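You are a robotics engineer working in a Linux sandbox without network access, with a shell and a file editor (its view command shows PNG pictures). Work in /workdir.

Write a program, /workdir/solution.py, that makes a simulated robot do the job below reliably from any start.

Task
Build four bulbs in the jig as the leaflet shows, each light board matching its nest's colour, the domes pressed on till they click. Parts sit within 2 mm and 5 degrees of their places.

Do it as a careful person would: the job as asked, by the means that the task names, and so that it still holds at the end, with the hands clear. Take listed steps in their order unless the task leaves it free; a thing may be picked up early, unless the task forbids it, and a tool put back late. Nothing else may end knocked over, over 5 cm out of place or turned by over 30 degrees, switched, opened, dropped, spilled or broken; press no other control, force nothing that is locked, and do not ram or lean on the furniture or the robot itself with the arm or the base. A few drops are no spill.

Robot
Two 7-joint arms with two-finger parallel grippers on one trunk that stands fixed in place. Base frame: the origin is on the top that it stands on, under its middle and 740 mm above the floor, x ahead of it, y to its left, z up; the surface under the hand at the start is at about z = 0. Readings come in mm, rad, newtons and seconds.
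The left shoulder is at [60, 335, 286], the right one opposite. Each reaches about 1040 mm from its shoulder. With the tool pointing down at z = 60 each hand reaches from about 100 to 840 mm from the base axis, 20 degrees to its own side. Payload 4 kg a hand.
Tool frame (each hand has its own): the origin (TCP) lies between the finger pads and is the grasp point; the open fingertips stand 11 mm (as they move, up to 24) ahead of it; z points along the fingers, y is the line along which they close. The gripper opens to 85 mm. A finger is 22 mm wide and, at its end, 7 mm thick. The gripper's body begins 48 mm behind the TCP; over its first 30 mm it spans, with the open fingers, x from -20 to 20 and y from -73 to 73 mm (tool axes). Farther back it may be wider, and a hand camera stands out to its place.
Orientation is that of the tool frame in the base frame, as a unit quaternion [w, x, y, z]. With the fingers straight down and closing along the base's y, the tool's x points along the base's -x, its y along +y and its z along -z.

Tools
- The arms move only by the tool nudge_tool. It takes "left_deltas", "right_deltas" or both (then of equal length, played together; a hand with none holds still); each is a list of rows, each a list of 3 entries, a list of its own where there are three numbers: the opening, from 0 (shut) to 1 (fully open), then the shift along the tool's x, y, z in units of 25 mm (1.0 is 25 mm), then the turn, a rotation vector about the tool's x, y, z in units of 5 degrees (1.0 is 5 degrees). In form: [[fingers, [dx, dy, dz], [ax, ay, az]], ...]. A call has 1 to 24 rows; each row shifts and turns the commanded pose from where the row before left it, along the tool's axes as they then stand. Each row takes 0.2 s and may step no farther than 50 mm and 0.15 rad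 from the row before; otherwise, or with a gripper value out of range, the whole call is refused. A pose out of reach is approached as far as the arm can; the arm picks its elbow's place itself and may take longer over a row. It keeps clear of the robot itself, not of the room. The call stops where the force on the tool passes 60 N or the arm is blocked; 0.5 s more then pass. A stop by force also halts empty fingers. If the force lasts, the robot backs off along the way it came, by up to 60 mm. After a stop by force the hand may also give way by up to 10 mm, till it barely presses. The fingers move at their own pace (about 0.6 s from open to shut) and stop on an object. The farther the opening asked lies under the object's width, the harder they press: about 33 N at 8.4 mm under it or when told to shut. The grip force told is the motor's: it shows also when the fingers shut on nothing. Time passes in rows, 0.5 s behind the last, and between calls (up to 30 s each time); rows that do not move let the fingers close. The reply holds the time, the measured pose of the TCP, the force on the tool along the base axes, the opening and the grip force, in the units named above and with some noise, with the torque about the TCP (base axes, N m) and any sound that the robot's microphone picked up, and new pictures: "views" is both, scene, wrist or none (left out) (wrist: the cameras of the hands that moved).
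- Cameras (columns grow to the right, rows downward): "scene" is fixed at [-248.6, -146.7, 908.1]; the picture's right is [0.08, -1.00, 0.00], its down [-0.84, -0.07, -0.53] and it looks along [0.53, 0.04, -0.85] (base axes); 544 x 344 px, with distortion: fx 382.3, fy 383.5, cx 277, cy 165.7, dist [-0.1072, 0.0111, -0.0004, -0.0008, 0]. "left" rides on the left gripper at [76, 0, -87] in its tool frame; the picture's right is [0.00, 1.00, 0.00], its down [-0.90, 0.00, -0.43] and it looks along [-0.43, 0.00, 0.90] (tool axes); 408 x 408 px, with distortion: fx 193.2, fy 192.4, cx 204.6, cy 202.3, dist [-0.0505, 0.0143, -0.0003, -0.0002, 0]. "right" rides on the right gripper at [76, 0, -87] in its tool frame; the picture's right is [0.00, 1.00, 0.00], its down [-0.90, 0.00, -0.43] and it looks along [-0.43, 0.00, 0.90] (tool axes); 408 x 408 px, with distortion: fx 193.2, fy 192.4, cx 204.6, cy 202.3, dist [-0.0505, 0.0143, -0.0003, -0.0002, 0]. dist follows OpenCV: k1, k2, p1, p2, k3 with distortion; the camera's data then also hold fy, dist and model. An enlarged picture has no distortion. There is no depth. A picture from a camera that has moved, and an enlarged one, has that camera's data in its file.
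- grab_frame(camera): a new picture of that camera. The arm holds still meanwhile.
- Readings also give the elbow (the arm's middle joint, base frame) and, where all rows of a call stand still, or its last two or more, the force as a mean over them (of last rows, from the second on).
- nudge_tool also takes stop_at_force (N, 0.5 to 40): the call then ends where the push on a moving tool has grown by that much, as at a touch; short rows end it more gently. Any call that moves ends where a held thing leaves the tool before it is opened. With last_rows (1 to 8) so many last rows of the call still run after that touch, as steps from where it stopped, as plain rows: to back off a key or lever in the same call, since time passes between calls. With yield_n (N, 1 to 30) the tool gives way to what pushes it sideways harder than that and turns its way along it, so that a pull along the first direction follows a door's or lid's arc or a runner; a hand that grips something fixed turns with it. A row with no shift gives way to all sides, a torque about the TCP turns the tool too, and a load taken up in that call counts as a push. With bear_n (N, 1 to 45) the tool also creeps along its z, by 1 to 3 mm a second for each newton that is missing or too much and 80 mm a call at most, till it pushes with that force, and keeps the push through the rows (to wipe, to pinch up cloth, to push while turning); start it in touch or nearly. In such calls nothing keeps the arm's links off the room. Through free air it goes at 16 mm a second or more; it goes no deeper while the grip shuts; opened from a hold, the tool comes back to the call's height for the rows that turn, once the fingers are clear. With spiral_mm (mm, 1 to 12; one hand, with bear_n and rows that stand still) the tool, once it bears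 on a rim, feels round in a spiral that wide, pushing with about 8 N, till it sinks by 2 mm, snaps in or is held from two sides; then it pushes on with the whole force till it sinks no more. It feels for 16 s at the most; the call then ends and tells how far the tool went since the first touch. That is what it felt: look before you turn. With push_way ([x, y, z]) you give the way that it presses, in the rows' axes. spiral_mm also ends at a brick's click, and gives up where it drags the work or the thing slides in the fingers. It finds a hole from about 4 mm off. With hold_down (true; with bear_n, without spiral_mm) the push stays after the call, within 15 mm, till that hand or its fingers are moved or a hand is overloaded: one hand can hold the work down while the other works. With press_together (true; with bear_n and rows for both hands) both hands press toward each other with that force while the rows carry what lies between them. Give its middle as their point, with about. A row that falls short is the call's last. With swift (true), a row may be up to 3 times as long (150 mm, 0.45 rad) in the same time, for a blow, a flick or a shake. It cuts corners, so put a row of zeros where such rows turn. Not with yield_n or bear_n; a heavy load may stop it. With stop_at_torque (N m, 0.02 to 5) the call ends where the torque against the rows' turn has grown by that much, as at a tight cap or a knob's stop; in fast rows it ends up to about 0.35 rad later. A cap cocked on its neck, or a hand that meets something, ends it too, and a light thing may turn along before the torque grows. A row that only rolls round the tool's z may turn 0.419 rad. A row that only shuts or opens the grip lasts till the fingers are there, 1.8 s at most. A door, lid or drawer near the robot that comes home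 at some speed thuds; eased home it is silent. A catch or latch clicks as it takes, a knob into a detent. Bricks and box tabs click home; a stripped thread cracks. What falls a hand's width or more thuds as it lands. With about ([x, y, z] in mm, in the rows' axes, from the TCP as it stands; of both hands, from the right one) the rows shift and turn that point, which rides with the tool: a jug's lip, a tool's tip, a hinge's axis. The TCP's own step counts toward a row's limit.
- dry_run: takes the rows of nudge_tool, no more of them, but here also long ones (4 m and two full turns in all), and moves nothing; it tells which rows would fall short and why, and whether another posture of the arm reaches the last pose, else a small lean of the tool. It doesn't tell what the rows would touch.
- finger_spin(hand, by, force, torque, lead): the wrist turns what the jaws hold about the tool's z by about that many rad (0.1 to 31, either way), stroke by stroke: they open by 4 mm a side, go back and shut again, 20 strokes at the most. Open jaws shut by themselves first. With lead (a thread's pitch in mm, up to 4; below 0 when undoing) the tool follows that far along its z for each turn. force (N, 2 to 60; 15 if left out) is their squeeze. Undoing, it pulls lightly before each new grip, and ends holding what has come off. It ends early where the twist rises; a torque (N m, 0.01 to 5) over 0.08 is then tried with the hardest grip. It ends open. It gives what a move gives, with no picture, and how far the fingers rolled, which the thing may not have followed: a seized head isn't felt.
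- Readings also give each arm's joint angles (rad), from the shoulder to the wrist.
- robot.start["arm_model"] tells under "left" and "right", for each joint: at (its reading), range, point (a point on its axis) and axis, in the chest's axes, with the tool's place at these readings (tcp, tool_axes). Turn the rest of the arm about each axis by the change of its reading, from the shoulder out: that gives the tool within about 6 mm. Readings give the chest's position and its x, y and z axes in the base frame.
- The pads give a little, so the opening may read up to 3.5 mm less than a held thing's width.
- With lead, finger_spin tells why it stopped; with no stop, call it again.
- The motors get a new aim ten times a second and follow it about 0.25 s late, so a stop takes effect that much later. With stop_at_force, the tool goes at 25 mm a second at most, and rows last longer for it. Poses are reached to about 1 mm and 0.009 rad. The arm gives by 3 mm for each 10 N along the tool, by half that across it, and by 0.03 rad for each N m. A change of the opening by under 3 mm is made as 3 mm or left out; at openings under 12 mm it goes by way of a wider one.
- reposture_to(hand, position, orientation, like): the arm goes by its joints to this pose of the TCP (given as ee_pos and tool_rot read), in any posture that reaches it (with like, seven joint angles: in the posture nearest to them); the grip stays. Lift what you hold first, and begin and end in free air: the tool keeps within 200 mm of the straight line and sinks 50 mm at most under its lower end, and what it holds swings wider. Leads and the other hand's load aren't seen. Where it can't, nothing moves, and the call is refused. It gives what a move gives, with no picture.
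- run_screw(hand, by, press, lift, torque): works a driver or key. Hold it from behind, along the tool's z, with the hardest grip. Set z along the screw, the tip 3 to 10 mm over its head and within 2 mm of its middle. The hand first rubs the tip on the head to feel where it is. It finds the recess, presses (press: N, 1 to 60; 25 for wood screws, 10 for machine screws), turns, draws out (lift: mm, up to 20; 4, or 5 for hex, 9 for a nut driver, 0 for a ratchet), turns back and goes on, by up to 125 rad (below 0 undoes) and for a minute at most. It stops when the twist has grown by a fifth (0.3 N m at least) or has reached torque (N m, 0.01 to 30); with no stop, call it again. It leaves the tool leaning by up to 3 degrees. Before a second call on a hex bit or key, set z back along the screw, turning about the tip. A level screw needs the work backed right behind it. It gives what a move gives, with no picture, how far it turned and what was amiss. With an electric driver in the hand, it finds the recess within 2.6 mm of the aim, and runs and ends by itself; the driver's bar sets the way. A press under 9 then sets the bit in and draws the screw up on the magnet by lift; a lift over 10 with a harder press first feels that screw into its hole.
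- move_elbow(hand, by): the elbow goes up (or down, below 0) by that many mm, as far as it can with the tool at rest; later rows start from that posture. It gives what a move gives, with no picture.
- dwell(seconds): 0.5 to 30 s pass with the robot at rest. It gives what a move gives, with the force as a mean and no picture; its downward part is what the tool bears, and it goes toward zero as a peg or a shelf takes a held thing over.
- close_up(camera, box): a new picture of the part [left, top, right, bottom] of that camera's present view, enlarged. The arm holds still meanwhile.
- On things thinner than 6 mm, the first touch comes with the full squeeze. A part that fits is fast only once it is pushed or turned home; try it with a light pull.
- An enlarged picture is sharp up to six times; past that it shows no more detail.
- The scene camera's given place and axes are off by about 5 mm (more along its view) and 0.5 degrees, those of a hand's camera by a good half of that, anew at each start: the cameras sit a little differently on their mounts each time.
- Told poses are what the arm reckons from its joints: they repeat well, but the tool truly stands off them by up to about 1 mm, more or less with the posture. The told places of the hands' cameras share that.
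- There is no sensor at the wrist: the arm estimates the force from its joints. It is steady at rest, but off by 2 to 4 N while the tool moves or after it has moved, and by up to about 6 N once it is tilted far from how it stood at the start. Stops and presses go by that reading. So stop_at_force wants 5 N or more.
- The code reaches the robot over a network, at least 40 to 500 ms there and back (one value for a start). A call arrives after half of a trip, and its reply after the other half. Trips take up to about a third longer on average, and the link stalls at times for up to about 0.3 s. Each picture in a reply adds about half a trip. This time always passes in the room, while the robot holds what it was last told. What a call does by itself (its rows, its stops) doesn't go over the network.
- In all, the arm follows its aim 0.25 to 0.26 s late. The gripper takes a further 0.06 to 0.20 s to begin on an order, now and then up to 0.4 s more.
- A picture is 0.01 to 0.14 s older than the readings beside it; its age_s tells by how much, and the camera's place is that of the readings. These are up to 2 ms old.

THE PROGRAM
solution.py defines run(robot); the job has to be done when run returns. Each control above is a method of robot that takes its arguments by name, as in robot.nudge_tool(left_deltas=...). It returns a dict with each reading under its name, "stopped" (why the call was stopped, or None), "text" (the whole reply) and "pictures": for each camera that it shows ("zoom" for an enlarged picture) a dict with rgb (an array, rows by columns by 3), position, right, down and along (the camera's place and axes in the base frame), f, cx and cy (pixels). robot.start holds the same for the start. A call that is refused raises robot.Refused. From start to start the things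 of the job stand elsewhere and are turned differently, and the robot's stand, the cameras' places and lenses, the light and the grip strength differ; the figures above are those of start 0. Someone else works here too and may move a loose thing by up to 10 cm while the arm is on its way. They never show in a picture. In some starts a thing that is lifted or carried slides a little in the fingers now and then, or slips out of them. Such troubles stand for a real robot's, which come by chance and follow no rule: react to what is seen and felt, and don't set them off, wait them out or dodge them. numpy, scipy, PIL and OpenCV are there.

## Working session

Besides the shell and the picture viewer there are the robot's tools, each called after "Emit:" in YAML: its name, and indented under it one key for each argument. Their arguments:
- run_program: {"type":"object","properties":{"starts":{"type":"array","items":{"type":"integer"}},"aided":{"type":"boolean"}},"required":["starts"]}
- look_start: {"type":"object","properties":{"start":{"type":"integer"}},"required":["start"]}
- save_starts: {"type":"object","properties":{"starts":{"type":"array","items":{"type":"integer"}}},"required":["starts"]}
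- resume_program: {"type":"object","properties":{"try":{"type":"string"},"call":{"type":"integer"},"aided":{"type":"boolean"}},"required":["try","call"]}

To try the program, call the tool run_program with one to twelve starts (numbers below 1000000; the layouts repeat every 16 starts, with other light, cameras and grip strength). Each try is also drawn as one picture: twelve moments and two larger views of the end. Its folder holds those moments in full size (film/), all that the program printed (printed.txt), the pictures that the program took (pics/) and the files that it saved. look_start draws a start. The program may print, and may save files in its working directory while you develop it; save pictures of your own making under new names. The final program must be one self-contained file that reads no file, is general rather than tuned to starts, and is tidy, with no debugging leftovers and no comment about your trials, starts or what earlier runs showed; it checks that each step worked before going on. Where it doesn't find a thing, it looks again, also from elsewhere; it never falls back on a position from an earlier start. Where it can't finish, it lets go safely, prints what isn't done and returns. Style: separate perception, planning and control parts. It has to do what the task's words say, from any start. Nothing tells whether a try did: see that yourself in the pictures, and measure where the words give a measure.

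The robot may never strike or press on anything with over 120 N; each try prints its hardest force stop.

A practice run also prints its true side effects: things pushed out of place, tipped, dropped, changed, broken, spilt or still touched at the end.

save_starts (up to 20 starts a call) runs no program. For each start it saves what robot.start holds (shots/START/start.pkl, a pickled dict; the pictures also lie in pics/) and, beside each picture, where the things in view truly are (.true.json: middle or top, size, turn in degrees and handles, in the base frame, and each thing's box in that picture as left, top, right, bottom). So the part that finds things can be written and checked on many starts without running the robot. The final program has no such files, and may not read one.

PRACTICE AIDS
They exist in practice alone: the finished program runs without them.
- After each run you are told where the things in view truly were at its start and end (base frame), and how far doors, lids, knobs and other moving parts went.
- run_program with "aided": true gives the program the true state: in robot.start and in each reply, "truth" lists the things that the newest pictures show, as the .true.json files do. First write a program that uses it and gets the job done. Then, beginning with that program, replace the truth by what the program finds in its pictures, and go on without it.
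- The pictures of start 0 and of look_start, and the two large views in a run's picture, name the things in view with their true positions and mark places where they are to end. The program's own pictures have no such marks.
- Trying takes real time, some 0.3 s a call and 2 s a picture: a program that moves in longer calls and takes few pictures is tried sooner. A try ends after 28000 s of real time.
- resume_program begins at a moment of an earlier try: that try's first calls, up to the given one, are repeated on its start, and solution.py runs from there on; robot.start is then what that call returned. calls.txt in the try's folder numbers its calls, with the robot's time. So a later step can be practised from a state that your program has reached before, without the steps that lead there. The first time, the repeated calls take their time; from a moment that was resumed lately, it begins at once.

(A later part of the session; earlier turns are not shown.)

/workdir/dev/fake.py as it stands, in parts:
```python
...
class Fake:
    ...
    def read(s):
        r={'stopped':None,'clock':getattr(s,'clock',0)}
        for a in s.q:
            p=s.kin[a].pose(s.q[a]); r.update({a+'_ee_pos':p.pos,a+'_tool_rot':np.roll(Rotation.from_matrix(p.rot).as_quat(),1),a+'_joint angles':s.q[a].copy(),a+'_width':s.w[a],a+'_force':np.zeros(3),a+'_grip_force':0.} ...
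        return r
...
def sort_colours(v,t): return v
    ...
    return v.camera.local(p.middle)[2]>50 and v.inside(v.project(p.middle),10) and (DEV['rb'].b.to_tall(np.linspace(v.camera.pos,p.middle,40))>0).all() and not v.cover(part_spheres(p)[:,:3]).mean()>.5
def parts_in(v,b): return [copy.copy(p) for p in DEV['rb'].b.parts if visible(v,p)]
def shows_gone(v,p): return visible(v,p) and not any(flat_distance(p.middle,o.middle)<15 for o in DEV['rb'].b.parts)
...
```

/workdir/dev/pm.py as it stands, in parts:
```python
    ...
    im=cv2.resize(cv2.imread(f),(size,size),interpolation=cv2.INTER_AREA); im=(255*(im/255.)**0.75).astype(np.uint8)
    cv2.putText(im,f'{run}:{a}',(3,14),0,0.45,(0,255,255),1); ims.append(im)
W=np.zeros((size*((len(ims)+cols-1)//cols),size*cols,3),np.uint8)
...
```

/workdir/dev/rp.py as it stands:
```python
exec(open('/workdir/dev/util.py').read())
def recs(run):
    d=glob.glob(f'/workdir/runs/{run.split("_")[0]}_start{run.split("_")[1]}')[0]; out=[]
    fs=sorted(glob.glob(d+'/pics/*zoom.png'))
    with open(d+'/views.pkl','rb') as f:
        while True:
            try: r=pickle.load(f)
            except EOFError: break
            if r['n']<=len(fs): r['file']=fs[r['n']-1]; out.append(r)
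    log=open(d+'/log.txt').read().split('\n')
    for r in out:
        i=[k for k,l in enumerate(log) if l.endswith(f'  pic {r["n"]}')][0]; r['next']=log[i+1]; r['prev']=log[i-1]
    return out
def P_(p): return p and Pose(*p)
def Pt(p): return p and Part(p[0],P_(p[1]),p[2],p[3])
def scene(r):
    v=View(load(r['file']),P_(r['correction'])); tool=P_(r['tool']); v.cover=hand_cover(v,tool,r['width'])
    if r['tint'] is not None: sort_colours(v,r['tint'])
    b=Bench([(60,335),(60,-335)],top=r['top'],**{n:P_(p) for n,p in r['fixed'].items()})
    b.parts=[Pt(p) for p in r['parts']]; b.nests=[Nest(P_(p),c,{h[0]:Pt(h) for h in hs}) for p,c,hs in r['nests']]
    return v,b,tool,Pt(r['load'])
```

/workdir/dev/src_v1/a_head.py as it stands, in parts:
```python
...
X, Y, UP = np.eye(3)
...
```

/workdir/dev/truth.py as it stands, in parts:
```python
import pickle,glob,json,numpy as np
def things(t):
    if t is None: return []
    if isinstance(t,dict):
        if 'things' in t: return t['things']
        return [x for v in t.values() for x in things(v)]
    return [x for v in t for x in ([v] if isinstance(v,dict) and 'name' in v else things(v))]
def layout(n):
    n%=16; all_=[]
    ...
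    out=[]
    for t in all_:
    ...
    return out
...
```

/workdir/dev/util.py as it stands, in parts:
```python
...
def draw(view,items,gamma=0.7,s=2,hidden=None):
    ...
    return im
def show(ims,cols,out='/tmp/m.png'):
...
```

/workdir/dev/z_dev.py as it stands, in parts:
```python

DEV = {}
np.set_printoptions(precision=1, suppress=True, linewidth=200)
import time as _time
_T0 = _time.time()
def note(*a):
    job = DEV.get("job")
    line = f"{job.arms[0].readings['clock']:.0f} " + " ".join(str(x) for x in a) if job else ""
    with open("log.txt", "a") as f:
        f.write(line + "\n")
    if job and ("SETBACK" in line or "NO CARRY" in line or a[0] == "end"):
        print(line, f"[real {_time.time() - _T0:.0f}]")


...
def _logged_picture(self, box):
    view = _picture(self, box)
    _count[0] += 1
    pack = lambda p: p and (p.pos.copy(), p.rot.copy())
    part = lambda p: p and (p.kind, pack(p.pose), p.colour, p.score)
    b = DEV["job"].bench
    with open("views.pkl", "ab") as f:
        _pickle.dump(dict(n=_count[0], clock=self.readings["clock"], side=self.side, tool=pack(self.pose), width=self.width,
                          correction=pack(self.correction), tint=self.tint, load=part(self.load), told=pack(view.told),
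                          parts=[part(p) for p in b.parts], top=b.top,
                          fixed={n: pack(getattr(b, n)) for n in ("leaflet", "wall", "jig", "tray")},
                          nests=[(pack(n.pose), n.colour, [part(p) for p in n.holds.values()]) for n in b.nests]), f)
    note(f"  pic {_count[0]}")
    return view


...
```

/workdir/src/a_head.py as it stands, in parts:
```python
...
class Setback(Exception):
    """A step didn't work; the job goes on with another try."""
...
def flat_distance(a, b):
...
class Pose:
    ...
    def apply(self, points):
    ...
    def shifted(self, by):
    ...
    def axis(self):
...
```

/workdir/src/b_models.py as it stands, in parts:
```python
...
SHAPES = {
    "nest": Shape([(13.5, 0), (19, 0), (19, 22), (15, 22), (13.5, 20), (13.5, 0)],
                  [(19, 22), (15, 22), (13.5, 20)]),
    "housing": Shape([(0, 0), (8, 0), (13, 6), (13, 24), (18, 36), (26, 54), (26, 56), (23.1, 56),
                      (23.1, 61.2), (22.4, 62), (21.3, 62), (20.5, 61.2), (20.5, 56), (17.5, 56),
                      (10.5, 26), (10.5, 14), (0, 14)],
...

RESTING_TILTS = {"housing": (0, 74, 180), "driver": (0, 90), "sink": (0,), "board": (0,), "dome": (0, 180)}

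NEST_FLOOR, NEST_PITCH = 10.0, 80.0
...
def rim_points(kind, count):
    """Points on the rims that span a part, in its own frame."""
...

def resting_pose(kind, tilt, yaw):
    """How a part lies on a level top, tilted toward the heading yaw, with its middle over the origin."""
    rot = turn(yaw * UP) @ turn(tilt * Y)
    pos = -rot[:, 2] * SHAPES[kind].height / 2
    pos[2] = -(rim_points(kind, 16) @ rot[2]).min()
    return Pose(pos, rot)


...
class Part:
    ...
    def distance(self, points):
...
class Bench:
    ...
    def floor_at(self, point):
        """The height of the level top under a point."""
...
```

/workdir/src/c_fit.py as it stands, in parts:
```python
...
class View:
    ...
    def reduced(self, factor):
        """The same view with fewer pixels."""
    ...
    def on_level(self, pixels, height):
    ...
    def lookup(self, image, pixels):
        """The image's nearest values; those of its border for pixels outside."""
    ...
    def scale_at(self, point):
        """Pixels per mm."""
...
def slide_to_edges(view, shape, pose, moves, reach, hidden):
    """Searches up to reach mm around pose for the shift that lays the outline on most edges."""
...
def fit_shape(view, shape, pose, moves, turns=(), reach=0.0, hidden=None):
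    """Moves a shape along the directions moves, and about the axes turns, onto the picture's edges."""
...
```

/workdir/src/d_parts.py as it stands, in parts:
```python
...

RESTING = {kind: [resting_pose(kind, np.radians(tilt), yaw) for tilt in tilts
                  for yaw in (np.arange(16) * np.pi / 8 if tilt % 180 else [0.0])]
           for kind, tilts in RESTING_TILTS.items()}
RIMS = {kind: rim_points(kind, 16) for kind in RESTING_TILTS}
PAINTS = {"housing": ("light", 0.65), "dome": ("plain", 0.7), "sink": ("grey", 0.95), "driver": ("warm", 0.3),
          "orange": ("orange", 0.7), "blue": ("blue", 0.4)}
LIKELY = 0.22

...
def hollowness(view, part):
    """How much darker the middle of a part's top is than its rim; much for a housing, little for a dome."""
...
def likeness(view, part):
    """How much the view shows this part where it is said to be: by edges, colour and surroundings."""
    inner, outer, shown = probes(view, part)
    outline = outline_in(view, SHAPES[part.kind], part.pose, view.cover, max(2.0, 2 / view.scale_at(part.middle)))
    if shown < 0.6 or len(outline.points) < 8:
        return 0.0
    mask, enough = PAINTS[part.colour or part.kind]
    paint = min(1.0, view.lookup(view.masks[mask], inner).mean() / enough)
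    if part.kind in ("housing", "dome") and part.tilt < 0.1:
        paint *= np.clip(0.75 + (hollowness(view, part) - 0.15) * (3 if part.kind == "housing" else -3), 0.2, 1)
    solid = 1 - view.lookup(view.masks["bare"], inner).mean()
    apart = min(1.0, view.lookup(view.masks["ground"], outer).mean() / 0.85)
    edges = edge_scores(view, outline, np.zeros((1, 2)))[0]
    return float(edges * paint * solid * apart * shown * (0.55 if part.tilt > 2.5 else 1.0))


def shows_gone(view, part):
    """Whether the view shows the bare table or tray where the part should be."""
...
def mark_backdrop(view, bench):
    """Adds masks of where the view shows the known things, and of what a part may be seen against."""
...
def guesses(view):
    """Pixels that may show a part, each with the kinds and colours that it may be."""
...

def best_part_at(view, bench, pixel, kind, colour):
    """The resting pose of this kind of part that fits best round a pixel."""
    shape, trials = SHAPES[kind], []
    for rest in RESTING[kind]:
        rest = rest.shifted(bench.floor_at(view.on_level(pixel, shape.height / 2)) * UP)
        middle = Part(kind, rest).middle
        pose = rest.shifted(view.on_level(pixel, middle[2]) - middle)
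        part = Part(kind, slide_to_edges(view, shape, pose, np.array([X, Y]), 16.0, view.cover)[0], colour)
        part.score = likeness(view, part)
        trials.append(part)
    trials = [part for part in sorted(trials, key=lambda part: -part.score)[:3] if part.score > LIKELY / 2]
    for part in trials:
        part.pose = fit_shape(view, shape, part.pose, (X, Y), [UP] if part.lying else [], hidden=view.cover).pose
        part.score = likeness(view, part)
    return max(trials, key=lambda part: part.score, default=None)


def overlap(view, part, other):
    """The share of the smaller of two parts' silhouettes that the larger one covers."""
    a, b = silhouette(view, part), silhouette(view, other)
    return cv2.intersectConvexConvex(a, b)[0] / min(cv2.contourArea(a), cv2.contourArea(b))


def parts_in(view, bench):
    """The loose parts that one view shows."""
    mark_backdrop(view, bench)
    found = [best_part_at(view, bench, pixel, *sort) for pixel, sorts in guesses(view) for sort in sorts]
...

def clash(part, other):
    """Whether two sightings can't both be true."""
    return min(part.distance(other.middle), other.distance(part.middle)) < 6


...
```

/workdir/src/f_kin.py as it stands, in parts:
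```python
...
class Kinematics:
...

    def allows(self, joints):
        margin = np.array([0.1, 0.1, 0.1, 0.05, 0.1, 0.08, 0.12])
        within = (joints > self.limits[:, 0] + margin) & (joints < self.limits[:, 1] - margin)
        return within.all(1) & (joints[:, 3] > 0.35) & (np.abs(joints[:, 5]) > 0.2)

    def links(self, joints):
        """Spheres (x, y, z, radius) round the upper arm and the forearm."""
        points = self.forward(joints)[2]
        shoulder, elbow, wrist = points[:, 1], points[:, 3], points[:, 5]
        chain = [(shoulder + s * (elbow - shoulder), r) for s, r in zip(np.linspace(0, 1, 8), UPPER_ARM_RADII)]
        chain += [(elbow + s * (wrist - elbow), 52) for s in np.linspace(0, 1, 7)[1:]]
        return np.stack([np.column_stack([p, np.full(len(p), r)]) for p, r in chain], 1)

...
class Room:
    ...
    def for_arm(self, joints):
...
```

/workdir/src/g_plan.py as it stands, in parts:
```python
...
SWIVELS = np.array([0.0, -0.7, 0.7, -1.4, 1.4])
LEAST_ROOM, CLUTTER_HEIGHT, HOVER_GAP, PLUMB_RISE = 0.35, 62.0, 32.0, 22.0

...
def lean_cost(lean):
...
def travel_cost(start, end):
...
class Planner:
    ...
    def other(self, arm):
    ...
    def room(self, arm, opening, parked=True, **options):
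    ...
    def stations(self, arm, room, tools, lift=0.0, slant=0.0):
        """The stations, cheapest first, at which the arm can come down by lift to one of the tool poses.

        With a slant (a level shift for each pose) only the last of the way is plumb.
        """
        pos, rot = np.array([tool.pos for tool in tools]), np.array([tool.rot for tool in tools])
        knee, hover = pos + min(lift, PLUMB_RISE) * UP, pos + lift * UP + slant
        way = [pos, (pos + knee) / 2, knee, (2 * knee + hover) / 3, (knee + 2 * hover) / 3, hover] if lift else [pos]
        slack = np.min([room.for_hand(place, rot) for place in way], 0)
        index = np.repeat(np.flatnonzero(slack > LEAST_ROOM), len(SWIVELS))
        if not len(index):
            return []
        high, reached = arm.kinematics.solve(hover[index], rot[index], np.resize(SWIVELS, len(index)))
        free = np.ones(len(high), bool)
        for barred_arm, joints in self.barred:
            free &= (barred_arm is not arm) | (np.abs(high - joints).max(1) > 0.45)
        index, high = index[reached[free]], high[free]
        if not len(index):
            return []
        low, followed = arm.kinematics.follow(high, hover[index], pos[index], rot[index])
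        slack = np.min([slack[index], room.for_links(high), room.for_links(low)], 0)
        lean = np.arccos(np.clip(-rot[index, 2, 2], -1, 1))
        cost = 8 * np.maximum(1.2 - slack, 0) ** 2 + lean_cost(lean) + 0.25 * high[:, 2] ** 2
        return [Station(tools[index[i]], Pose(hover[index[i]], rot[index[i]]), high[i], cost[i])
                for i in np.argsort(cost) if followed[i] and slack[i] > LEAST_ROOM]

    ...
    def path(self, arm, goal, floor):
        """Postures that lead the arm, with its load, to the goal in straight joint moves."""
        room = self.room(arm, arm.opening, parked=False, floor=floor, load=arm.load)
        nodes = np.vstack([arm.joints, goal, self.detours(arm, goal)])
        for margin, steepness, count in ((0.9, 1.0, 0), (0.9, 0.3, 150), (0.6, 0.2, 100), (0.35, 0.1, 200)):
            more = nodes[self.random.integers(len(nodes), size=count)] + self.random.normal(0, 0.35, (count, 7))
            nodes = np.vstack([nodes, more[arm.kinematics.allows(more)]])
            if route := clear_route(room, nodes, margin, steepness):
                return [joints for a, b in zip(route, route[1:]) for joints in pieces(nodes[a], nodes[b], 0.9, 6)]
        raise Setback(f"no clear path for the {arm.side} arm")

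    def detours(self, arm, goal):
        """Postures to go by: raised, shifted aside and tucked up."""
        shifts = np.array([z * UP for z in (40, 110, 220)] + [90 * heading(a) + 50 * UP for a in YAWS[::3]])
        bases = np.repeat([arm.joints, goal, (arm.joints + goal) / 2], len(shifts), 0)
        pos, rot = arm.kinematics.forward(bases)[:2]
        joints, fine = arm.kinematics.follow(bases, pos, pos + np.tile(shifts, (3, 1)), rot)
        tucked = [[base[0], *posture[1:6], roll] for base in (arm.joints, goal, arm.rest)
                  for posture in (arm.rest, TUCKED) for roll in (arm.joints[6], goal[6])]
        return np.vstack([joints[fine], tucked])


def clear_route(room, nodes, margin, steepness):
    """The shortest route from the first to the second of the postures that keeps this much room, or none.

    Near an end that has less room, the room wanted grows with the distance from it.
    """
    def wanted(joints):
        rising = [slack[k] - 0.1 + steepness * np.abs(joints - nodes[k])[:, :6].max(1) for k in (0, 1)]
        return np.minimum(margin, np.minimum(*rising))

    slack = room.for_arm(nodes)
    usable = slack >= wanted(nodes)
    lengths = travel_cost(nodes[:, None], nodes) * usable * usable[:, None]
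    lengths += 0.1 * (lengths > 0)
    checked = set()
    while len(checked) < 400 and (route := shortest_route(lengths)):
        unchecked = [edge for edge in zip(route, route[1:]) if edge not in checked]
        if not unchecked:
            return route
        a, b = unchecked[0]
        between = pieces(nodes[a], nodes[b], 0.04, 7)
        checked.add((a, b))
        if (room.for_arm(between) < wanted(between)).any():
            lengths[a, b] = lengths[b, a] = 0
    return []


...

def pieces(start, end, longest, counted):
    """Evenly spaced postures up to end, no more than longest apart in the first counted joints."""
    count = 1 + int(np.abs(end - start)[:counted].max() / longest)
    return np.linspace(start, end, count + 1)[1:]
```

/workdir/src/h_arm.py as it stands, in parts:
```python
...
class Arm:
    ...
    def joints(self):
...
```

```bash
cd /workdir; python3 - <<'EOF'
p='/workdir/src/g_plan.py'; s=open(p).read()
old=s[s.index('        nodes = np.vstack([arm.joints, goal, self.detours(arm, goal)])'):s.index('    def detours(self')]
new='''        nodes = np.vstack([arm.joints, goal, self.detours(arm, goal)])
        for margin, steepness, rounds in ((0.9, 1.0, 0), (0.9, 0.3, 60), (0.6, 0.2, 100), (0.35, 0.1, 200)):
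            is_clear = clearance_test(room, nodes[:2], margin, steepness)
            targets = nodes[self.random.integers(len(nodes), size=rounds)] + self.random.normal(0, 0.4, (rounds, 7))
            if route := shortest_route(nodes, is_clear) or explored_route(nodes[:2], targets, is_clear):
                return [joints for a, b in zip(route, route[1:]) for joints in pieces(a, b, 0.9, 6)]
        raise Setback(f"no clear path for the {arm.side} arm")

'''
s=s.replace(old,new)
old=s[s.index('def clear_route('):s.index('def pieces(')]
new='''def clearance_test(room, ends, margin, steepness):
    """A test of which postures keep this margin; near an end that has less room, it grows with the distance."""
    slack = room.for_arm(ends)

    def is_clear(joints):
        rising = slack - 0.1 + steepness * np.abs(joints[:, None] - ends)[..., :6].max(2)
        return (room.for_arm(joints) >= np.minimum(margin, rising.min(1))) & room.kinematics.within(joints, 0.03)

    return is_clear


def shortest_route(nodes, is_clear):
    """The shortest clear route from the first to the second of these postures by way of the others, or none."""
    usable = is_clear(nodes)
    lengths = (travel_cost(nodes[:, None], nodes) + 0.1) * usable * usable[:, None]
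    checked = set()
    while len(checked) < 150:
        before, route = dijkstra(lengths, indices=0, return_predecessors=True)[1], [1]
        while route[0] > 0:
            route.insert(0, int(before[route[0]]))
        if route[0] != 0:
            break
        unchecked = [edge for edge in zip(route, route[1:]) if edge not in checked]
        if not unchecked:
            return list(nodes[route])
        a, b = unchecked[0]
        checked.add((a, b))
        if not is_clear(pieces(nodes[a], nodes[b], CHECK_STEP, 7)).all():
            lengths[a, b] = lengths[b, a] = 0
    return []


def explored_route(ends, targets, is_clear):
    """Grows a tree of clear moves from each of two postures toward the targets, till they meet; or none."""
    def grow(tree, target):
        branch = min(tree, key=lambda each: np.linalg.norm(each[-1] - target))
        way = pieces(branch[-1], target, CHECK_STEP, 7)
        reached = np.append(is_clear(way), False).argmin()
        if reached == len(way) or reached > 4:
            branch = branch + [target if reached == len(way) else way[reached - 3]]
            tree.append(branch)
        return branch

    trees = [[[end]] for end in ends]
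    for k, target in enumerate(targets):
        first = grow(trees[k % 2], target)
        second = grow(trees[1 - k % 2], first[-1])
        if second[-1] is first[-1]:
            route = (first + second[-2::-1])[::-1 if k % 2 else 1]
            return shortest_route(np.vstack([ends, *route[1:-1]]), is_clear) or route
    return []


'''
s=s.replace(old,new)
s=s.replace("LEAST_ROOM, CLUTTER_HEIGHT, HOVER_GAP, PLUMB_RISE = 0.35, 62.0, 32.0, 22.0","LEAST_ROOM, CHECK_STEP = 0.35, 0.04\nCLUTTER_HEIGHT, HOVER_GAP, PLUMB_RISE = 62.0, 32.0, 22.0")
s=s.replace('''        cost = 8 * np.maximum(1.2 - slack, 0) ** 2 + lean_cost(lean) + 0.25 * high[:, 2] ** 2
''','''        cost = 8 * np.maximum(1.2 - slack, 0) ** 2 + lean_cost(lean) + 0.25 * high[:, 2] ** 2
        cost += 5 * np.maximum(np.abs(high[:, 0]) - 1.9, 0)
''')
open(p,'w').write(s)
p='/workdir/src/f_kin.py'; s=open(p).read()
old=s[s.index('    def allows(self'):s.index('    def links(self')]
new='''    def within(self, joints, margin):
        return ((joints > self.limits[:, 0] + margin) & (joints < self.limits[:, 1] - margin)).all(1)

    def allows(self, joints):
        """Which postures are fit for tool moves: off the joints' stops, and neither elbow nor wrist straight."""
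        margin = np.array([0.1, 0.1, 0.1, 0.05, 0.1, 0.08, 0.12])
        return self.within(joints, margin) & (joints[:, 3] > 0.35) & (np.abs(joints[:, 5]) > 0.2)

'''
s=s.replace(old,new); open(p,'w').write(s)
EOF
export OMP_NUM_THREADS=1; time python3 dev/fake.py 0.1 0.06 "[11,13]+list(range(16,30))"
```

```text
11 OK 837s cpu 57 worst (13, 'right fingers swing t175') slip board0[347. -72.] slip board0[ 558. -235.] mv board[ 668. -381.] mv dome[ 213. -400.] 
13 [5, 5, 1, 5] 1373s cpu 98 worst (12, 'right fingers swing t357') mv housing[327. 165.] slip driver90[ 200. -115.] driver>0 slip board130[ 377. -198.] mv board[ 850. -285.] board>130 slip board0[ 495. -401.] 
16 OK 729s cpu 46 worst (18, 'right hand swing t145') mv housing[ 256. -102.] housing>74 mv sink[ 368. -411.] mv sink[ 279. -370.] 
17 OK 733s cpu 64 worst (9, 'right fingers swing t384') slip housing74[453. -89.] slip housing0[ 495. -127.] mv dome[ 511. -496.] 
18 [5, 0, 5, 5] 808s cpu 99 worst (14, 'left fingers swing t320') slip housing74[355.  56.] mv housing[512. -98.] mv sink[ 183. -145.] slip sink180[ 290. -215.] sink>90 sink>45 slip board0[ 596. -327.] {'NO CARRY housing [array([355.41,  56.25,  19.39])]': 13}
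19 OK 764s cpu 47 worst (9, 'right fingers swing t158') slip driver90[ 229. -168.] driver>0 mv board[ 614. -300.] mv dome[ 598. -437.] slip dome0[ 539. -297.] 
20 [1, 0, 0, 0] 119s cpu 11 worst (23, 'right fingers swing t94')  {'SETBACK CRASH ike=joints.tolist(),\n                      orientation=np.roll(Rotation.from_matrix(pose.rot).as_quat(), 1).tolist())\n  File "/workdir/src/h_arm.py", line 48, in call\n    reply = getattr(self.robot, control)(**arguments)\n  File "/workdir/dev/fake.py", line 78, in reposture_to\n    p=s.held[a]; s.held[a]=None; s.w[a]-=8; t=s.rng.choice(ALLT[p.kind]); s.b.parts.append(s.scatter(p,mid,0,150,t)); s.events.append(f\'slip {p.kind}{t}{s.b.parts[-1].middle[:2].round()}\')\n                                                                                                                                                         ^^^^^^^^^^^^^^^^^^^^\nAttributeError: \'NoneType\' object has no attri': 1}
21 OK 886s cpu 56 worst (8, 'right fingers swing t799') mv driver[ 330. -275.] mv sink[227. -55.] slip sink0[ 415. -352.] slip board130[ 381. -294.] mv board[ 666. -187.] board>45 mv dome[ 706. -451.] mv dome[ 827. -179.] 
22 OK 740s cpu 59 worst (16, 'right hand glide t391') mv housing[ 352. -296.] slip board130[ 689. -316.] board>130 board>45 
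23 [4, 5, 5, 5] 1081s cpu 181 worst (8, 'right fingers swing t162') mv housing[220. -64.] slip housing0[371. 187.] slip dome180[465. -88.] dome>180 dome>180 dome>180 dome>180 dome>180 dome>180 dome>180 dome>180 dome>180 slip dome180[ 352. -375.] dome>180 dome>180 dome>180 dome>180 
24 OK 702s cpu 30 worst (15, 'right hand glide t493') slip housing74[ 375. -225.] mv housing[273. 221.] 
25 OK 756s cpu 45 worst (14, 'left fingers swing t226') mv sink[ 431. -472.] slip sink0[ 325. -255.] slip sink0[ 422. -392.] mv board[ 674. -290.] 
26 OK 658s cpu 33 worst (11, 'right fingers swing t255')  
27 OK 825s cpu 54 worst (13, 'right fingers swing t173') mv driver[ 400. -128.] mv driver[ 459. -146.] mv driver[422. -77.] mv driver[328. -45.] slip sink0[ 434. -127.] mv sink[ 363. -593.] mv dome[ 371. -413.] 
28 OK 757s cpu 39 worst (15, 'right hand glide t333') slip driver90[176. -12.] driver>0 slip board0[ 425. -308.] 
29 [5, 5, 5, 1] 1083s cpu 45 worst (12, 'left links swing t33') mv housing[ 198. -216.] mv housing[ 309. -274.] slip sink90[455. -40.] sink>45 slip sink90[ 326. -239.] mv dome[ 685. -429.] 
real	8m10.849s
user	15m29.739s
sys	0m1.209s
```

```bash
cd /workdir; python3 - <<'EOF'
import sys; sys.path.insert(0,'dev')
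from truth import *
for t in layout(13):
    if 'driver' in t['name'] or 'housing' in t['name']: print(t)
print([t for t in layout(0) if t['tilt']>10])
print({t['name'] for n in range(16) for t in layout(n)})
EOF
sed -n 1,200p src/d_parts.py | grep -n "def parts_in" 
```

```text
{'name': 'bulb housing', 'centre': [215.0, -305.0, 31.0], 'size': [52.0, 52.0, 62.0], 'yaw': 127.0, 'tilt': 0, 'foot_top_z': [0.0, 62.0], 'box': [308, 198, 332, 228]}
{'name': 'lamp driver', 'centre': [105.0, 109.0, 20.0], 'size': [20.0, 20.0, 40.0], 'yaw': 23.0, 'tilt': 0, 'foot_top_z': [0.0, 40.0], 'box': [113, 276, 127, 297]}
{'name': 'bulb housing', 'centre': [264.0, 6.0, 37.0], 'size': [52.0, 52.0, 62.0], 'yaw': -12.0, 'tilt': 0, 'foot_top_z': [6.0, 68.0], 'box': [159, 199, 185, 229]}
{'name': 'lamp driver', 'centre': [392.0, 175.0, 20.0], 'size': [20.0, 20.0, 40.0], 'yaw': -96.0, 'tilt': 0, 'foot_top_z': [0.0, 40.0], 'box': [99, 186, 111, 203]}
{'name': 'bulb housing', 'centre': [269.0, 104.0, 37.0], 'size': [52.0, 52.0, 62.0], 'yaw': 134.0, 'tilt': 0, 'foot_top_z': [6.0, 68.0], 'box': [113, 204, 131, 232]}
{'name': 'lamp driver', 'centre': [303.0, -184.0, 20.0], 'size': [20.0, 20.0, 40.0], 'yaw': -141.0, 'tilt': 0, 'foot_top_z': [0.0, 40.0], 'box': [254, 192, 263, 210]}
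{'name': 'bulb housing', 'centre': [147.0, -169.0, 31.0], 'size': [52.0, 52.0, 62.0], 'yaw': -51.0, 'tilt': 0, 'foot_top_z': [0.0, 62.0], 'box': [249, 228, 275, 260]}
{'name': 'lamp driver', 'centre': [218.0, -133.0, 20.0], 'size': [20.0, 20.0, 40.0], 'yaw': -109.0, 'tilt': 0, 'foot_top_z': [0.0, 40.0], 'box': [236, 220, 245, 238]}
[{'name': 'bulb housing', 'centre': [363.0, 26.0, 19.0], 'size': [52.0, 52.0, 62.0], 'yaw': -38.0, 'tilt': 74, 'foot_top_z': [-23.0, 61.0], 'box': [216, 134, 239, 155]}]
{'heat sink', 'lamp driver', 'orange light board', 'bulb dome', 'bulb housing', 'blue light board'}
131:def parts_in(view, bench):
```

```bash
cd /workdir; python3 - <<'EOF'
p='/workdir/src/d_parts.py'; s=open(p).read()
s=s.replace('''    for rest in RESTING[kind]:
        rest = rest.shifted''','''    for rest in RESTING[kind]:
        if kind not in bench.tumbled and not Part(kind, rest).upright and (kind != "housing" or rest.axis[2] < 0):
            continue
        rest = rest.shifted''')
old=s[s.index('def parts_in(view'):s.index('def clash(')]
new='''def overview(view, bench):
    """The view at the scale at which parts are looked for, with all its masks."""
    scale = view.scale_at(view.on_level(np.array(view.rgb.shape[1::-1]) / 2, 20))
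    rough = view if scale < 1.2 * SEARCH_SCALE else sort_colours(view.reduced(SEARCH_SCALE / scale), view.tint)
    mark_backdrop(rough, bench)
    return rough


def parts_in(view, bench):
    """The loose parts that one view shows."""
    rough = overview(view, bench)
    found = [best_part_at(rough, bench, pixel, *sort) for pixel, sorts in guesses(rough) for sort in sorts]
    parts = []
    for part in sorted(filter(None, found), key=lambda part: -part.score):
        if part.score > LIKELY and all(overlap(view, part, other) < 0.5 for other in parts + bench.built):
            parts.append(part)
    for part in parts if rough is not view else []:
        part.pose = fit_resting(view, part, reach=1.5).pose
    return parts, [part for part in bench.parts if shows_gone(rough, part)]


'''
s=s.replace(old,new)
s=s.replace('''        part.pose = fit_shape(view, shape, part.pose, (X, Y), [UP] if part.lying else [], hidden=view.cover).pose
''','''        part.pose = fit_resting(view, part).pose
''')
s=s.replace('''def best_part_at(''','''def fit_resting(view, part, reach=0.0):
    return fit_shape(view, SHAPES[part.kind], part.pose, (X, Y), [UP] if part.lying else [], reach, view.cover)


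def best_part_at(''')
s=s.replace("LIKELY = 0.22","LIKELY, SEARCH_SCALE = 0.22, 1.3")
open(p,'w').write(s)
EOF
cat > dev/t_hover.py <<'EOF'
exec(open('/workdir/dev/rp.py').read())
import re,collections
def job(run):
    out=[]; log=open(glob.glob(f'/workdir/runs/{run[:3]}_start{run[4:]}')[0]+'/log.txt').read().split('\n')
    for r in recs(run):
        w=r['prev'].split()
        if len(w)>2 and w[1] in HOLDS:
            at=np.array([float(x) for x in re.findall(r'-?\d+\.\d*',r['prev'])[:3]]); v,b,tool,_=scene(r); t=time.time()
            ps,gone=parts_in(v,b); t=time.time()-t
            m=[p for p in ps if flat_distance(p.middle,at)<20]
            old=[float(x) for x in re.findall(r'-?\d+\.\d*',r['next'])] if ' seen ' in r['next'] else None
            others=[f'{p.kind}{np.degrees(p.tilt):.0f}:{p.score:.2f}' for p in ps if p not in m and not any(q.kind==p.kind and flat_distance(q.middle,p.middle)<15 for q in b.parts)]
            out.append((run,r['n'],w[1],at,old,m and (m[0].kind,round(np.degrees(m[0].tilt)),m[0].middle-at,m[0].score),others,t))
    return out
if __name__=='__main__':
    import multiprocessing as mp
    cv2.setNumThreads(1)
    with mp.Pool(2) as Q: R=sum(Q.map(job,sys.argv[1:]),[])
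    S=collections.defaultdict(list)
    for run,n,kind,at,old,new,others,t in R:
        if old and new and new[0]==kind: S[kind].append((old[3],new[3],np.linalg.norm(new[2][:2]-old[:2]),t))
        if not old or not new or new[0]!=kind or new[3]<0.36 or np.linalg.norm(new[2][:2]-old[:2])>0.8 or others: print(run,n,kind,'old',old,'new',new,others)
    for k,v in S.items(): print(k,len(v),np.min(v,0),np.median(v,0),np.max(v,0))
EOF
export OMP_NUM_THREADS=1; time python3 dev/t_hover.py 014_34 015_{32,33,36,37,40,43,45,47}
```

```text
multiprocessing.pool.RemoteTraceback: 
"""
Traceback (most recent call last):
  File "/workdir/dev/t_hover.py", line 5, in job
    for r in recs(run):
             ~~~~^^^^^
  File "<string>", line 5, in recs
FileNotFoundError: [Errno 2] No such file or directory: '/workdir/runs/014_start34/views.pkl'
"""

The above exception was the direct cause of the following exception:

Traceback (most recent call last):
  File "/workdir/dev/t_hover.py", line 18, in <module>
    with mp.Pool(2) as Q: R=sum(Q.map(job,sys.argv[1:]),[])
                                ~~~~~^^^^^^^^^^^^^^^^^^
FileNotFoundError: [Errno 2] No such file or directory: '/workdir/runs/014_start34/views.pkl'

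real	0m36.504s
user	0m55.273s
sys	0m0.637s
```

```bash
cd /workdir; export OMP_NUM_THREADS=1; time python3 dev/t_hover.py 015_{32,33,36,37,40,43,45,47} | cut -c1-220
```

```text
015_32 15 housing old [1.1, -0.0, -0.0, 0.33] new ('housing', 0, array([-0.52, -0.5 ,  0.  ]), 0.3527084193966783) []
015_32 18 housing old [0.7, -0.0, 0.0, 0.36] new ('housing', 0, array([-0.95, -0.61,  0.  ]), 0.5600639658739263) []
015_32 24 housing old [5.4, -0.8, 0.0, 0.24] new ('housing', 74, array([-1.89, -0.03, -0.31]), 0.5035826069182925) []
015_32 25 housing old [9.0, -2.8, -0.3, 0.25] new ('housing', 74, array([ 6.91, -3.27, -0.61]), 0.5357710684436598) []
015_32 37 driver old None new ('driver', 0, array([ 6.25, -4.72,  9.5 ]), 0.5962245419501158) []
015_33 15 housing old None new ('housing', 74, array([-0.28,  2.6 , -0.31]), 0.2957999542699892) []
015_33 17 housing old [0.6, -2.0, -0.0, 0.36] new ('housing', 0, array([ 0.34, -0.1 ,  0.  ]), 0.3975169507055159) []
015_33 24 housing old [0.3, -3.5, -0.7, 0.3] new ('housing', 74, array([ 0.92, -4.36, -1.11]), 0.5321120402349461) []
015_33 27 housing old None new ('housing', 74, array([-13.15,  -8.31,  -0.31]), 0.35799011932078906) []
015_33 29 housing old None new ('housing', 74, array([ 0.64,  1.7 , -0.31]), 0.2414537821497236) []
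015_33 31 housing old None new ('housing', 74, array([ 2.35, -1.64, -0.31]), 0.24564701744488307) []
015_33 33 housing old None new [] []
015_33 35 housing old None new ('housing', 74, array([14.87, -4.92, -0.31]), 0.26435733697865094) []
015_33 37 housing old None new ('housing', 74, array([15.4 , -3.38, -0.31]), 0.25647744506974973) []
015_33 39 housing old None new ('housing', 74, array([14.63, -4.02, -0.31]), 0.2745510423568327) []
015_36 18 housing old [-1.5, 1.7, 0.0, 0.33] new ('housing', 0, array([-0.67,  0.42,  0.  ]), 0.42585252618236585) []
015_36 19 housing old [-0.0, 0.0, 0.0, 0.33] new ('housing', 0, array([ 0.26, -1.5 ,  0.  ]), 0.48930981120325234) []
015_36 22 housing old [-0.7, 3.0, 0.0, 0.35] new ('housing', 0, array([-0.78,  1.44,  0.  ]), 0.4910331650061417) []
015_36 27 housing old [-0.9, 0.7, -0.9, 0.35] new ('housing', 0, array([-0.59, -0.89, -0.9 ]), 0.4595878258495974) []
015_37 18 housing old [0.7, -1.6, 0.0, 0.38] new ('housing', 0, array([-1.15, -0.72,  0.  ]), 0.5678394722374931) []
015_37 21 housing old [0.3, -0.8, 0.0, 0.34] new ('housing', 0, array([-1.15,  0.13,  0.  ]), 0.5851316192221332) []
015_37 24 housing old [-0.9, -1.5, 0.0, 0.38] new ('housing', 0, array([-1.67, -0.2 ,  0.  ]), 0.5493844049247606) []
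015_40 15 housing old [0.3, -1.0, 0.0, 0.25] new ('housing', 0, array([ 0.29, -1.  ,  0.  ]), 0.2561895910430284) []
015_40 18 housing old [-2.3, -1.8, 0.0, 0.29] new ('housing', 0, array([-0.2 ,  0.23,  0.  ]), 0.38207418227474477) []
015_40 21 housing old [-1.3, 1.3, 0.0, 0.39] new ('housing', 0, array([-0.45, -0.32,  0.  ]), 0.41077063383492934) []
015_40 24 housing old [-3.3, 0.1, 0.0, 0.27] new ('housing', 0, array([-0.36,  0.18,  0.  ]), 0.39847489339118175) []
015_40 33 driver old [-1.1, -0.3, 0.0, 0.43] new ('driver', 0, array([-0.19, -0.33, -0.  ]), 0.5495332383991283) []
015_43 15 housing old [0.8, 0.2, 0.0, 0.36] new ('housing', 0, array([-0.71, -0.33,  0.  ]), 0.4885743082279641) []
015_43 18 housing old [-2.7, -1.6, 0.0, 0.23] new ('housing', 74, array([-1.31, -2.41, -0.31]), 0.3494938990736335) []
015_43 21 housing old [1.2, -0.3, 0.0, 0.39] new ('housing', 0, array([-0.27, -0.35,  0.  ]), 0.4059242200789957) []
015_43 33 driver old [-2.3, -1.0, 0.0, 0.44] new ('driver', 0, array([-3.11, -1.96,  0.  ]), 0.5567644459185149) []
015_45 21 housing old [0.4, -1.7, 0.0, 0.3] new ('housing', 0, array([ 0.78, -1.15,  0.  ]), 0.3478120805720312) []
015_47 15 housing old [1.3, -0.9, 0.0, 0.39] new ('housing', 0, array([-0.23, -0.25,  0.  ]), 0.48204070792456827) []
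015_47 21 housing old [-0.2, -0.1, 0.0, 0.43] new ('housing', 0, array([-0.22, -1.76,  0.  ]), 0.45966648341579625) []
015_47 37 driver old None new [] []
housing 36 [0.23 0.26 0.01 0.38] [0.36 0.45 1.52 0.7 ] [0.6  0.59 7.33 1.67]
driver 27 [0.39 0.45 0.02 0.1 ] [0.5  0.55 0.06 0.13] [0.59 0.61 1.26 0.95]
sink 24 [0.45 0.37 0.01 0.3 ] [0.76 0.58 0.04 0.41] [0.81 0.62 0.09 0.63]
board 23 [0.42 0.5  0.   0.1 ] [0.66 0.65 0.05 0.12] [0.77 0.69 0.1  0.31]
dome 24 [0.5  0.51 0.   0.42] [0.78 0.78 0.05 0.44] [0.84 0.84 0.09 0.72]
real	0m36.240s
user	1m3.104s
sys	0m0.614s
```

```bash
cd /workdir; cat > dev/v_hover.py <<'EOF'
exec(open('/workdir/dev/rp.py').read())
ims=[]
for a in sys.argv[2:]:
    if ':' in a: run,a=a.split(':'); R=recs(run)
    r=R[int(a)-1]; v,b,tool,_=scene(r); ps,_=parts_in(v,b)
    im=draw(v,[(SHAPES[p.kind],p.pose) for p in ps],s=1,hidden=v.cover); cv2.putText(im,f'{run}:{a} '+' '.join(f'{p.kind[:3]}{np.degrees(p.tilt):.0f}:{p.score:.2f}' for p in ps),(3,14),0,0.45,(255,255,0),1); ims.append(im)
show(ims,int(sys.argv[1]))
EOF
python3 dev/v_hover.py 4 015_33:15 27 33 39 015_40:15 015_45:21 015_32:15 015_47:37
```

```text
(no output)
```

View /tmp/m.png

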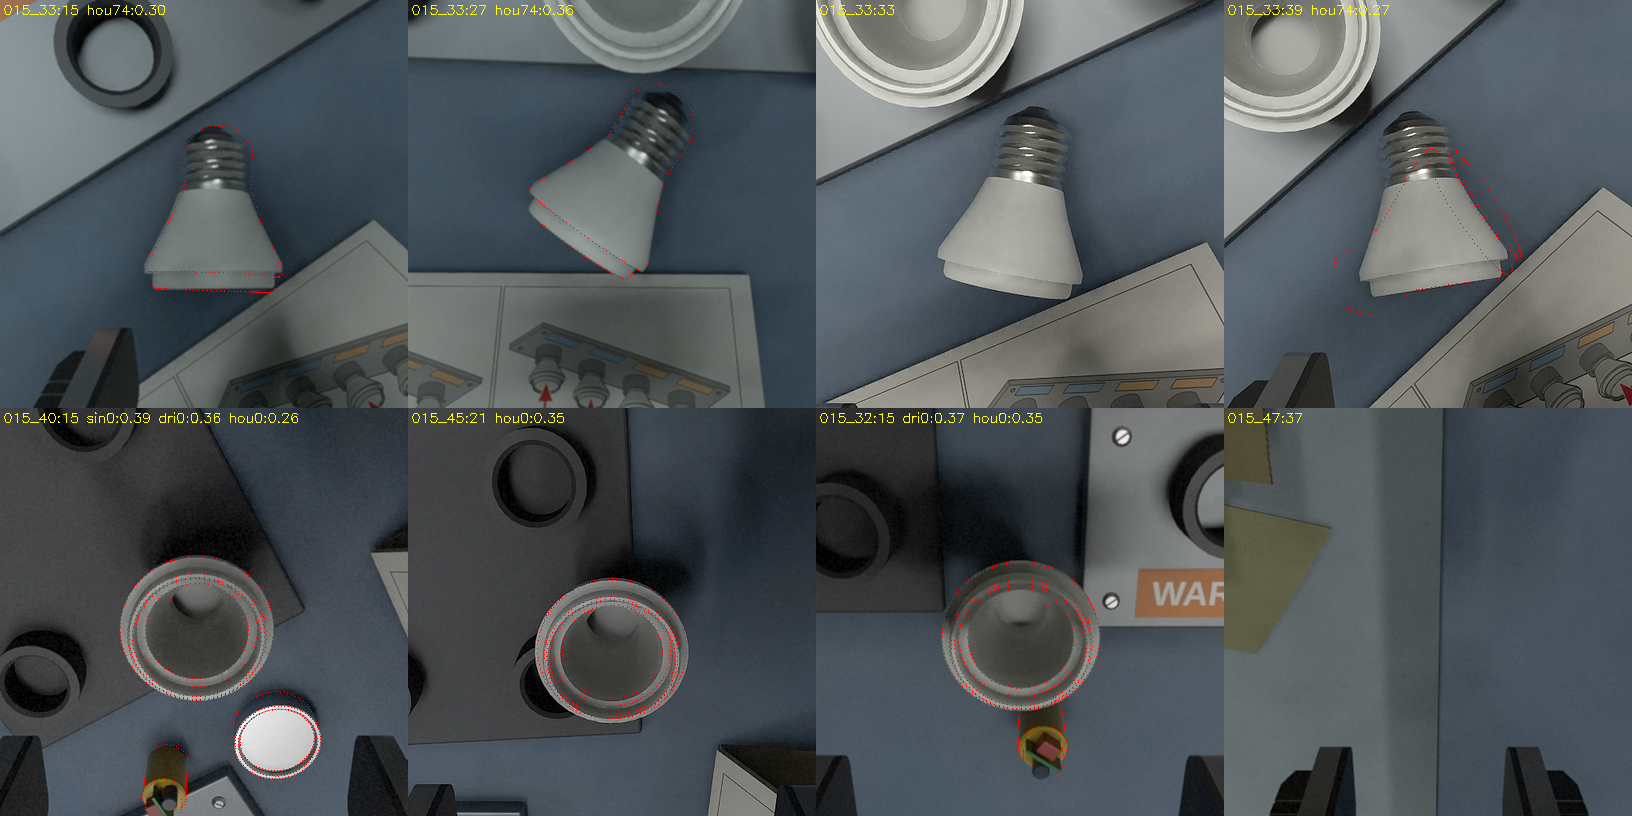

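```bash
cd /workdir; python3 - <<'EOF'
p='/workdir/src/d_parts.py'; s=open(p).read()
old=s[s.index('def best_part_at('):s.index('def overlap(')]
new='''def best_part_at(view, bench, pixel, kind, colour):
    """The resting pose of this kind of part that fits best round a pixel."""
    def trial(tilt, yaw):
        rest = resting_pose(kind, tilt, yaw).shifted(bench.floor_at(view.on_level(pixel, 10)) * UP)
        bulk = rest.apply(0.65 * shape.height * UP)
        pose = rest.shifted(view.on_level(pixel, bulk[2]) - bulk)
        part = Part(kind, slide_to_edges(view, shape, pose, np.array([X, Y]), 16.0, view.cover)[0], colour)
        part.score = likeness(view, part)
        return part, yaw

    shape, found = SHAPES[kind], []
    for tilt in np.radians((RESTING_TILTS if kind in bench.tumbled else SUPPLIED_TILTS)[kind]):
        trials = [trial(tilt, yaw) for yaw in (np.arange(16) * np.pi / 8 if np.sin(tilt) > 0.1 else [0.0])]
        for step in (0.13, 0.065) if len(trials) > 1 else ():
            trials = sorted(trials, key=lambda entry: -entry[0].score)[:3]
            trials += [trial(tilt, yaw + sign * step) for part, yaw in trials for sign in (-1, 1)
                       if part.score > LIKELY / 3]
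        found.append(max(trials, key=lambda entry: entry[0].score)[0])
    found = [part for part in found if part.score > LIKELY / 2]
    for part in found:
        part.pose = fit_resting(view, part).pose
        part.score = likeness(view, part)
    return max(found, key=lambda part: part.score, default=None)


'''
s=s.replace(old,new)
old=s[s.index('RESTING = {kind'):s.index('RIMS = ')]
s=s.replace(old,'').replace("fit_resting(view, part, reach=1.5)","fit_resting(view, part, reach=3.0)")
s=s.replace('''RIMS = {kind: rim_points(kind, 16) for kind in RESTING_TILTS}\n''','')
s=s.replace('''    return float(edges * paint * solid''','''    note("like", part.kind, edges, paint, solid, apart, shown, hollowness(view, part))
    return float(edges * paint * solid''')
open(p,'w').write(s)
p='/workdir/src/b_models.py'; s=open(p).read()
s=s.replace('''RESTING_TILTS = {"housing": (0, 74, 180), "driver": (0, 90), "sink": (0,), "board": (0,), "dome": (0, 180)}
''','''# Tilts, in degrees, at which the parts are laid out, and at which they can come to rest after a fall.
SUPPLIED_TILTS = {"housing": (0, 74), "driver": (0,), "sink": (0,), "board": (0,), "dome": (0,)}
RESTING_TILTS = {"housing": (0, 74, 180), "driver": (0, 90), "sink": (0, 90, 180), "board": (0, 130, 180),
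                 "dome": (0, 180)}
''')
s=s.replace('''def resting_pose(''','''RIMS = {kind: rim_points(kind, 16) for kind in RESTING_TILTS}


def resting_pose(''').replace("-(rim_points(kind, 16) @ rot[2]).min()","-(RIMS[kind] @ rot[2]).min()")
open(p,'w').write(s)
EOF
cat > dev/t_like.py <<'EOF'
exec(open('/workdir/dev/rp.py').read())
L=[]
def note(*a): L.append(a)
for a in sys.argv[1:]:
    if ':' in a: run,a=a.split(':'); R=recs(run)
    r=R[int(a)-1]; v,b,tool,_=scene(r); t=time.time(); ps,_=parts_in(v,b); t=time.time()-t; ro=overview(v,b)
    for p in ps:
        if p.kind=='housing':
            s=likeness(ro,p); print(run,a,int(np.degrees(p.tilt)),f'{p.score:.2f} {s:.2f} edges/paint/solid/apart/shown/hollow',np.array(L[-1][2:]),'sup %.2f'%fit_resting(v,p).support,f'{t:.1f}s')
EOF
OMP_NUM_THREADS=1 python3 dev/t_like.py 015_33:15 17 24 27 29 31 33 35 39 015_40:15 18 21 015_45:21 015_32:15 24 015_43:18 21
```

```text
015_33 15 74 0.60 0.60 edges/paint/solid/apart/shown/hollow [ 0.68  1.    0.88  1.    1.   -0.15] sup 0.78 0.9s
015_33 17 0 0.58 0.58 edges/paint/solid/apart/shown/hollow [0.58 1.   1.   1.   1.   0.45] sup 0.56 0.5s
015_33 24 74 0.53 0.51 edges/paint/solid/apart/shown/hollow [0.55 1.   0.94 1.   1.   0.17] sup 0.41 1.1s
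015_33 27 74 0.45 0.44 edges/paint/solid/apart/shown/hollow [ 0.52  1.    0.85  1.    1.   -0.16] sup 0.63 0.9s
015_33 29 74 0.52 0.52 edges/paint/solid/apart/shown/hollow [ 0.6   1.    0.87  1.    1.   -0.21] sup 0.71 0.8s
015_33 31 74 0.57 0.57 edges/paint/solid/apart/shown/hollow [ 0.65  1.    0.87  1.    1.   -0.19] sup 0.73 0.8s
015_33 33 74 0.47 0.46 edges/paint/solid/apart/shown/hollow [ 0.54  1.    0.85  1.    1.   -0.2 ] sup 0.65 0.8s
015_33 35 74 0.53 0.53 edges/paint/solid/apart/shown/hollow [ 0.6   1.    0.88  1.    1.   -0.22] sup 0.68 0.9s
015_33 39 74 0.56 0.56 edges/paint/solid/apart/shown/hollow [ 0.65  1.    0.87  1.    1.   -0.24] sup 0.74 0.9s
015_40 15 0 0.26 0.26 edges/paint/solid/apart/shown/hollow [0.53 0.88 0.56 1.   1.   0.87] sup 0.74 2.0s
015_40 18 0 0.40 0.51 edges/paint/solid/apart/shown/hollow [0.51 1.   1.   1.   1.   0.84] sup 0.61 1.0s
015_40 21 0 0.47 0.47 edges/paint/solid/apart/shown/hollow [0.55 0.86 1.   1.   1.   0.88] sup 0.76 0.6s
015_45 21 0 0.34 0.35 edges/paint/solid/apart/shown/hollow [0.54 1.   0.66 1.   1.   0.67] sup 0.45 1.4s
015_32 15 0 0.46 0.48 edges/paint/solid/apart/shown/hollow [0.48 1.   1.   1.   1.   0.38] sup 0.64 0.5s
015_32 24 74 0.51 0.51 edges/paint/solid/apart/shown/hollow [ 0.59  1.    0.87  1.    1.   -0.19] sup 0.64 0.9s
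015_43 18 74 0.36 0.36 edges/paint/solid/apart/shown/hollow [0.53 0.69 0.99 1.   1.   2.01] sup 0.52 1.3s
015_43 21 0 0.61 0.59 edges/paint/solid/apart/shown/hollow [0.59 1.   1.   1.   1.   0.47] sup 0.72 0.5s
```

```bash
cd /workdir; python3 - <<'EOF'
p='/workdir/src/d_parts.py'; s=open(p).read()
s=s.replace('''    note("like", part.kind, edges, paint, solid, apart, shown, hollowness(view, part))\n''','')
s=s.replace('''    solid = 1 - view.lookup(view.masks["bare"], inner).mean()''','''    solid = 1 - view.lookup(view.masks["table" if part.kind == "housing" else "bare"], inner).mean()''')
old=s[s.index('def overview('):]
new='''def overview(view, bench):
    """The view at the scale at which parts are looked for, with all its masks."""
    scale = view.scale_at(view.on_level(np.array(view.rgb.shape[1::-1]) / 2, 20))
    rough = view if scale < 1.2 * SEARCH_SCALE else sort_colours(view.reduced(SEARCH_SCALE / scale), view.tint)
    mark_backdrop(rough, bench)
    return rough


def parts_in(view, rough, bench):
    """The loose parts that one view shows: found in its overview, and placed by the view itself."""
    found = [best_part_at(rough, bench, pixel, *sort) for pixel, sorts in guesses(rough) for sort in sorts]
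    parts = []
    for part in sorted(filter(None, found), key=lambda part: -part.score):
        if part.score > LIKELY and all(overlap(view, part, other) < 0.5 for other in parts + bench.built):
            parts.append(part)
    for part in parts if rough is not view else []:
        part.pose = fit_resting(view, part, reach=3.0).pose
    return parts


def clash(part, other):
    """Whether two sightings can't both be true."""
    return min(part.distance(other.middle), other.distance(part.middle)) < 6


def take_stock(bench, views):
    """Brings the list of loose parts up to date with new views."""
    overviews = [overview(view, bench) for view in views]
    seen = [part for view, rough in zip(views, overviews) for part in parts_in(view, rough, bench)]
    parts = []
    for part in sorted(seen, key=lambda part: -part.score) + bench.parts:
        if not any(clash(part, other) for other in parts) and not any(shows_gone(view, part) for view in overviews):
            parts.append(part)
    bench.parts = sorted(parts, key=lambda part: -part.score)


'''
s=s.replace(old,new); open(p,'w').write(s)
for f in('t_hover','v_hover','t_like'):
    p=f'/workdir/dev/{f}.py'; s=open(p).read(); s=s.replace("ps,gone=parts_in(v,b)","ps=parts_in(v,overview(v,b),b)").replace("ps,_=parts_in(v,b)","ps=parts_in(v,overview(v,b),b)"); open(p,'w').write(s)
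p='/workdir/dev/fake.py'; s=open(p).read()
s=s.replace("def parts_in(v,b):","def overview(v,b): return v\ndef parts_in(v,r,b):")
open(p,'w').write(s)
p='/workdir/dev/z_dev.py'; s=open(p).read()
s=s.replace("parts=[part(p) for p in b.parts], top=b.top,","parts=[part(p) for p in b.parts], top=b.top, truth=self.readings.get('truth'), tumbled=set(b.tumbled),")
s=s.replace("import time as _time","import time as _time, resource as _res")
s=s.replace('''f"[real {_time.time() - _T0:.0f}]")''','''f"[real {_time.time() - _T0:.0f}" + (f" cpu {_time.process_time():.0f} MB {_res.getrusage(0).ru_maxrss // 1024}]" if a[0] == "end" else "]"))''')
s=s.replace("DEV = {}","DEV = {}\ncv2.setNumThreads(1)")
open(p,'w').write(s)
p='/workdir/dev/rp.py'; s=open(p).read()
s=s.replace("    return v,b,tool","    b.tumbled=r.get('tumbled',set())\n    return v,b,tool"); open(p,'w').write(s)
EOF
export OMP_NUM_THREADS=1; time python3 dev/t_parts.py | cut -c1-330
```

```text
16 10s low [] domes [0.81, 0.79, 0.78, 0.62] FP ['0:sink0[ 62 172]0.22']
17 12s low [] domes [0.83, 0.76, 0.74, 0.6] FP ['0:driver0[-263 -109]0.24']
18 13s low [] domes [0.83, 0.83, 0.82, 0.59] FP ['0:driver0[-265 -118]0.23']
3 11s low [] domes [0.83, 0.83, 0.82, 0.56] FP []
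20 11s low [] domes [0.86, 0.86, 0.64, 0.6] FP ['0:housing74[468 266]0.27']
21 10s low [] domes [0.78, 0.78, 0.7, 0.67] FP []
6 12s low [] domes [0.83, 0.82, 0.81, 0.78] FP ['0:sink0[ 69 168]0.23']
23 12s low [] domes [0.82, 0.76, 0.63, 0.58] FP []
24 12s low [] domes [0.86, 0.76, 0.66, 0.62] FP []
25 11s low [] domes [0.74, 0.73, 0.6, 0.6] FP []
26 13s low [] domes [0.79, 0.77, 0.76, 0.61] FP []
27 10s low [('housing', [-20.0, 145.0], 0.31)] domes [0.78, 0.76, 0.66, 0.58] FP []
28 11s low [] domes [0.85, 0.83, 0.82, 0.67] FP []
29 12s low [] domes [0.79, 0.67, 0.54, 0.53] FP []
30 12s low [] domes [0.86, 0.68, 0.58, 0.5] FP []
31 10s low [] domes [0.72, 0.72, 0.66, 0.56] FP []
real	1m35.189s
user	2m57.344s
sys	0m0.527s
```

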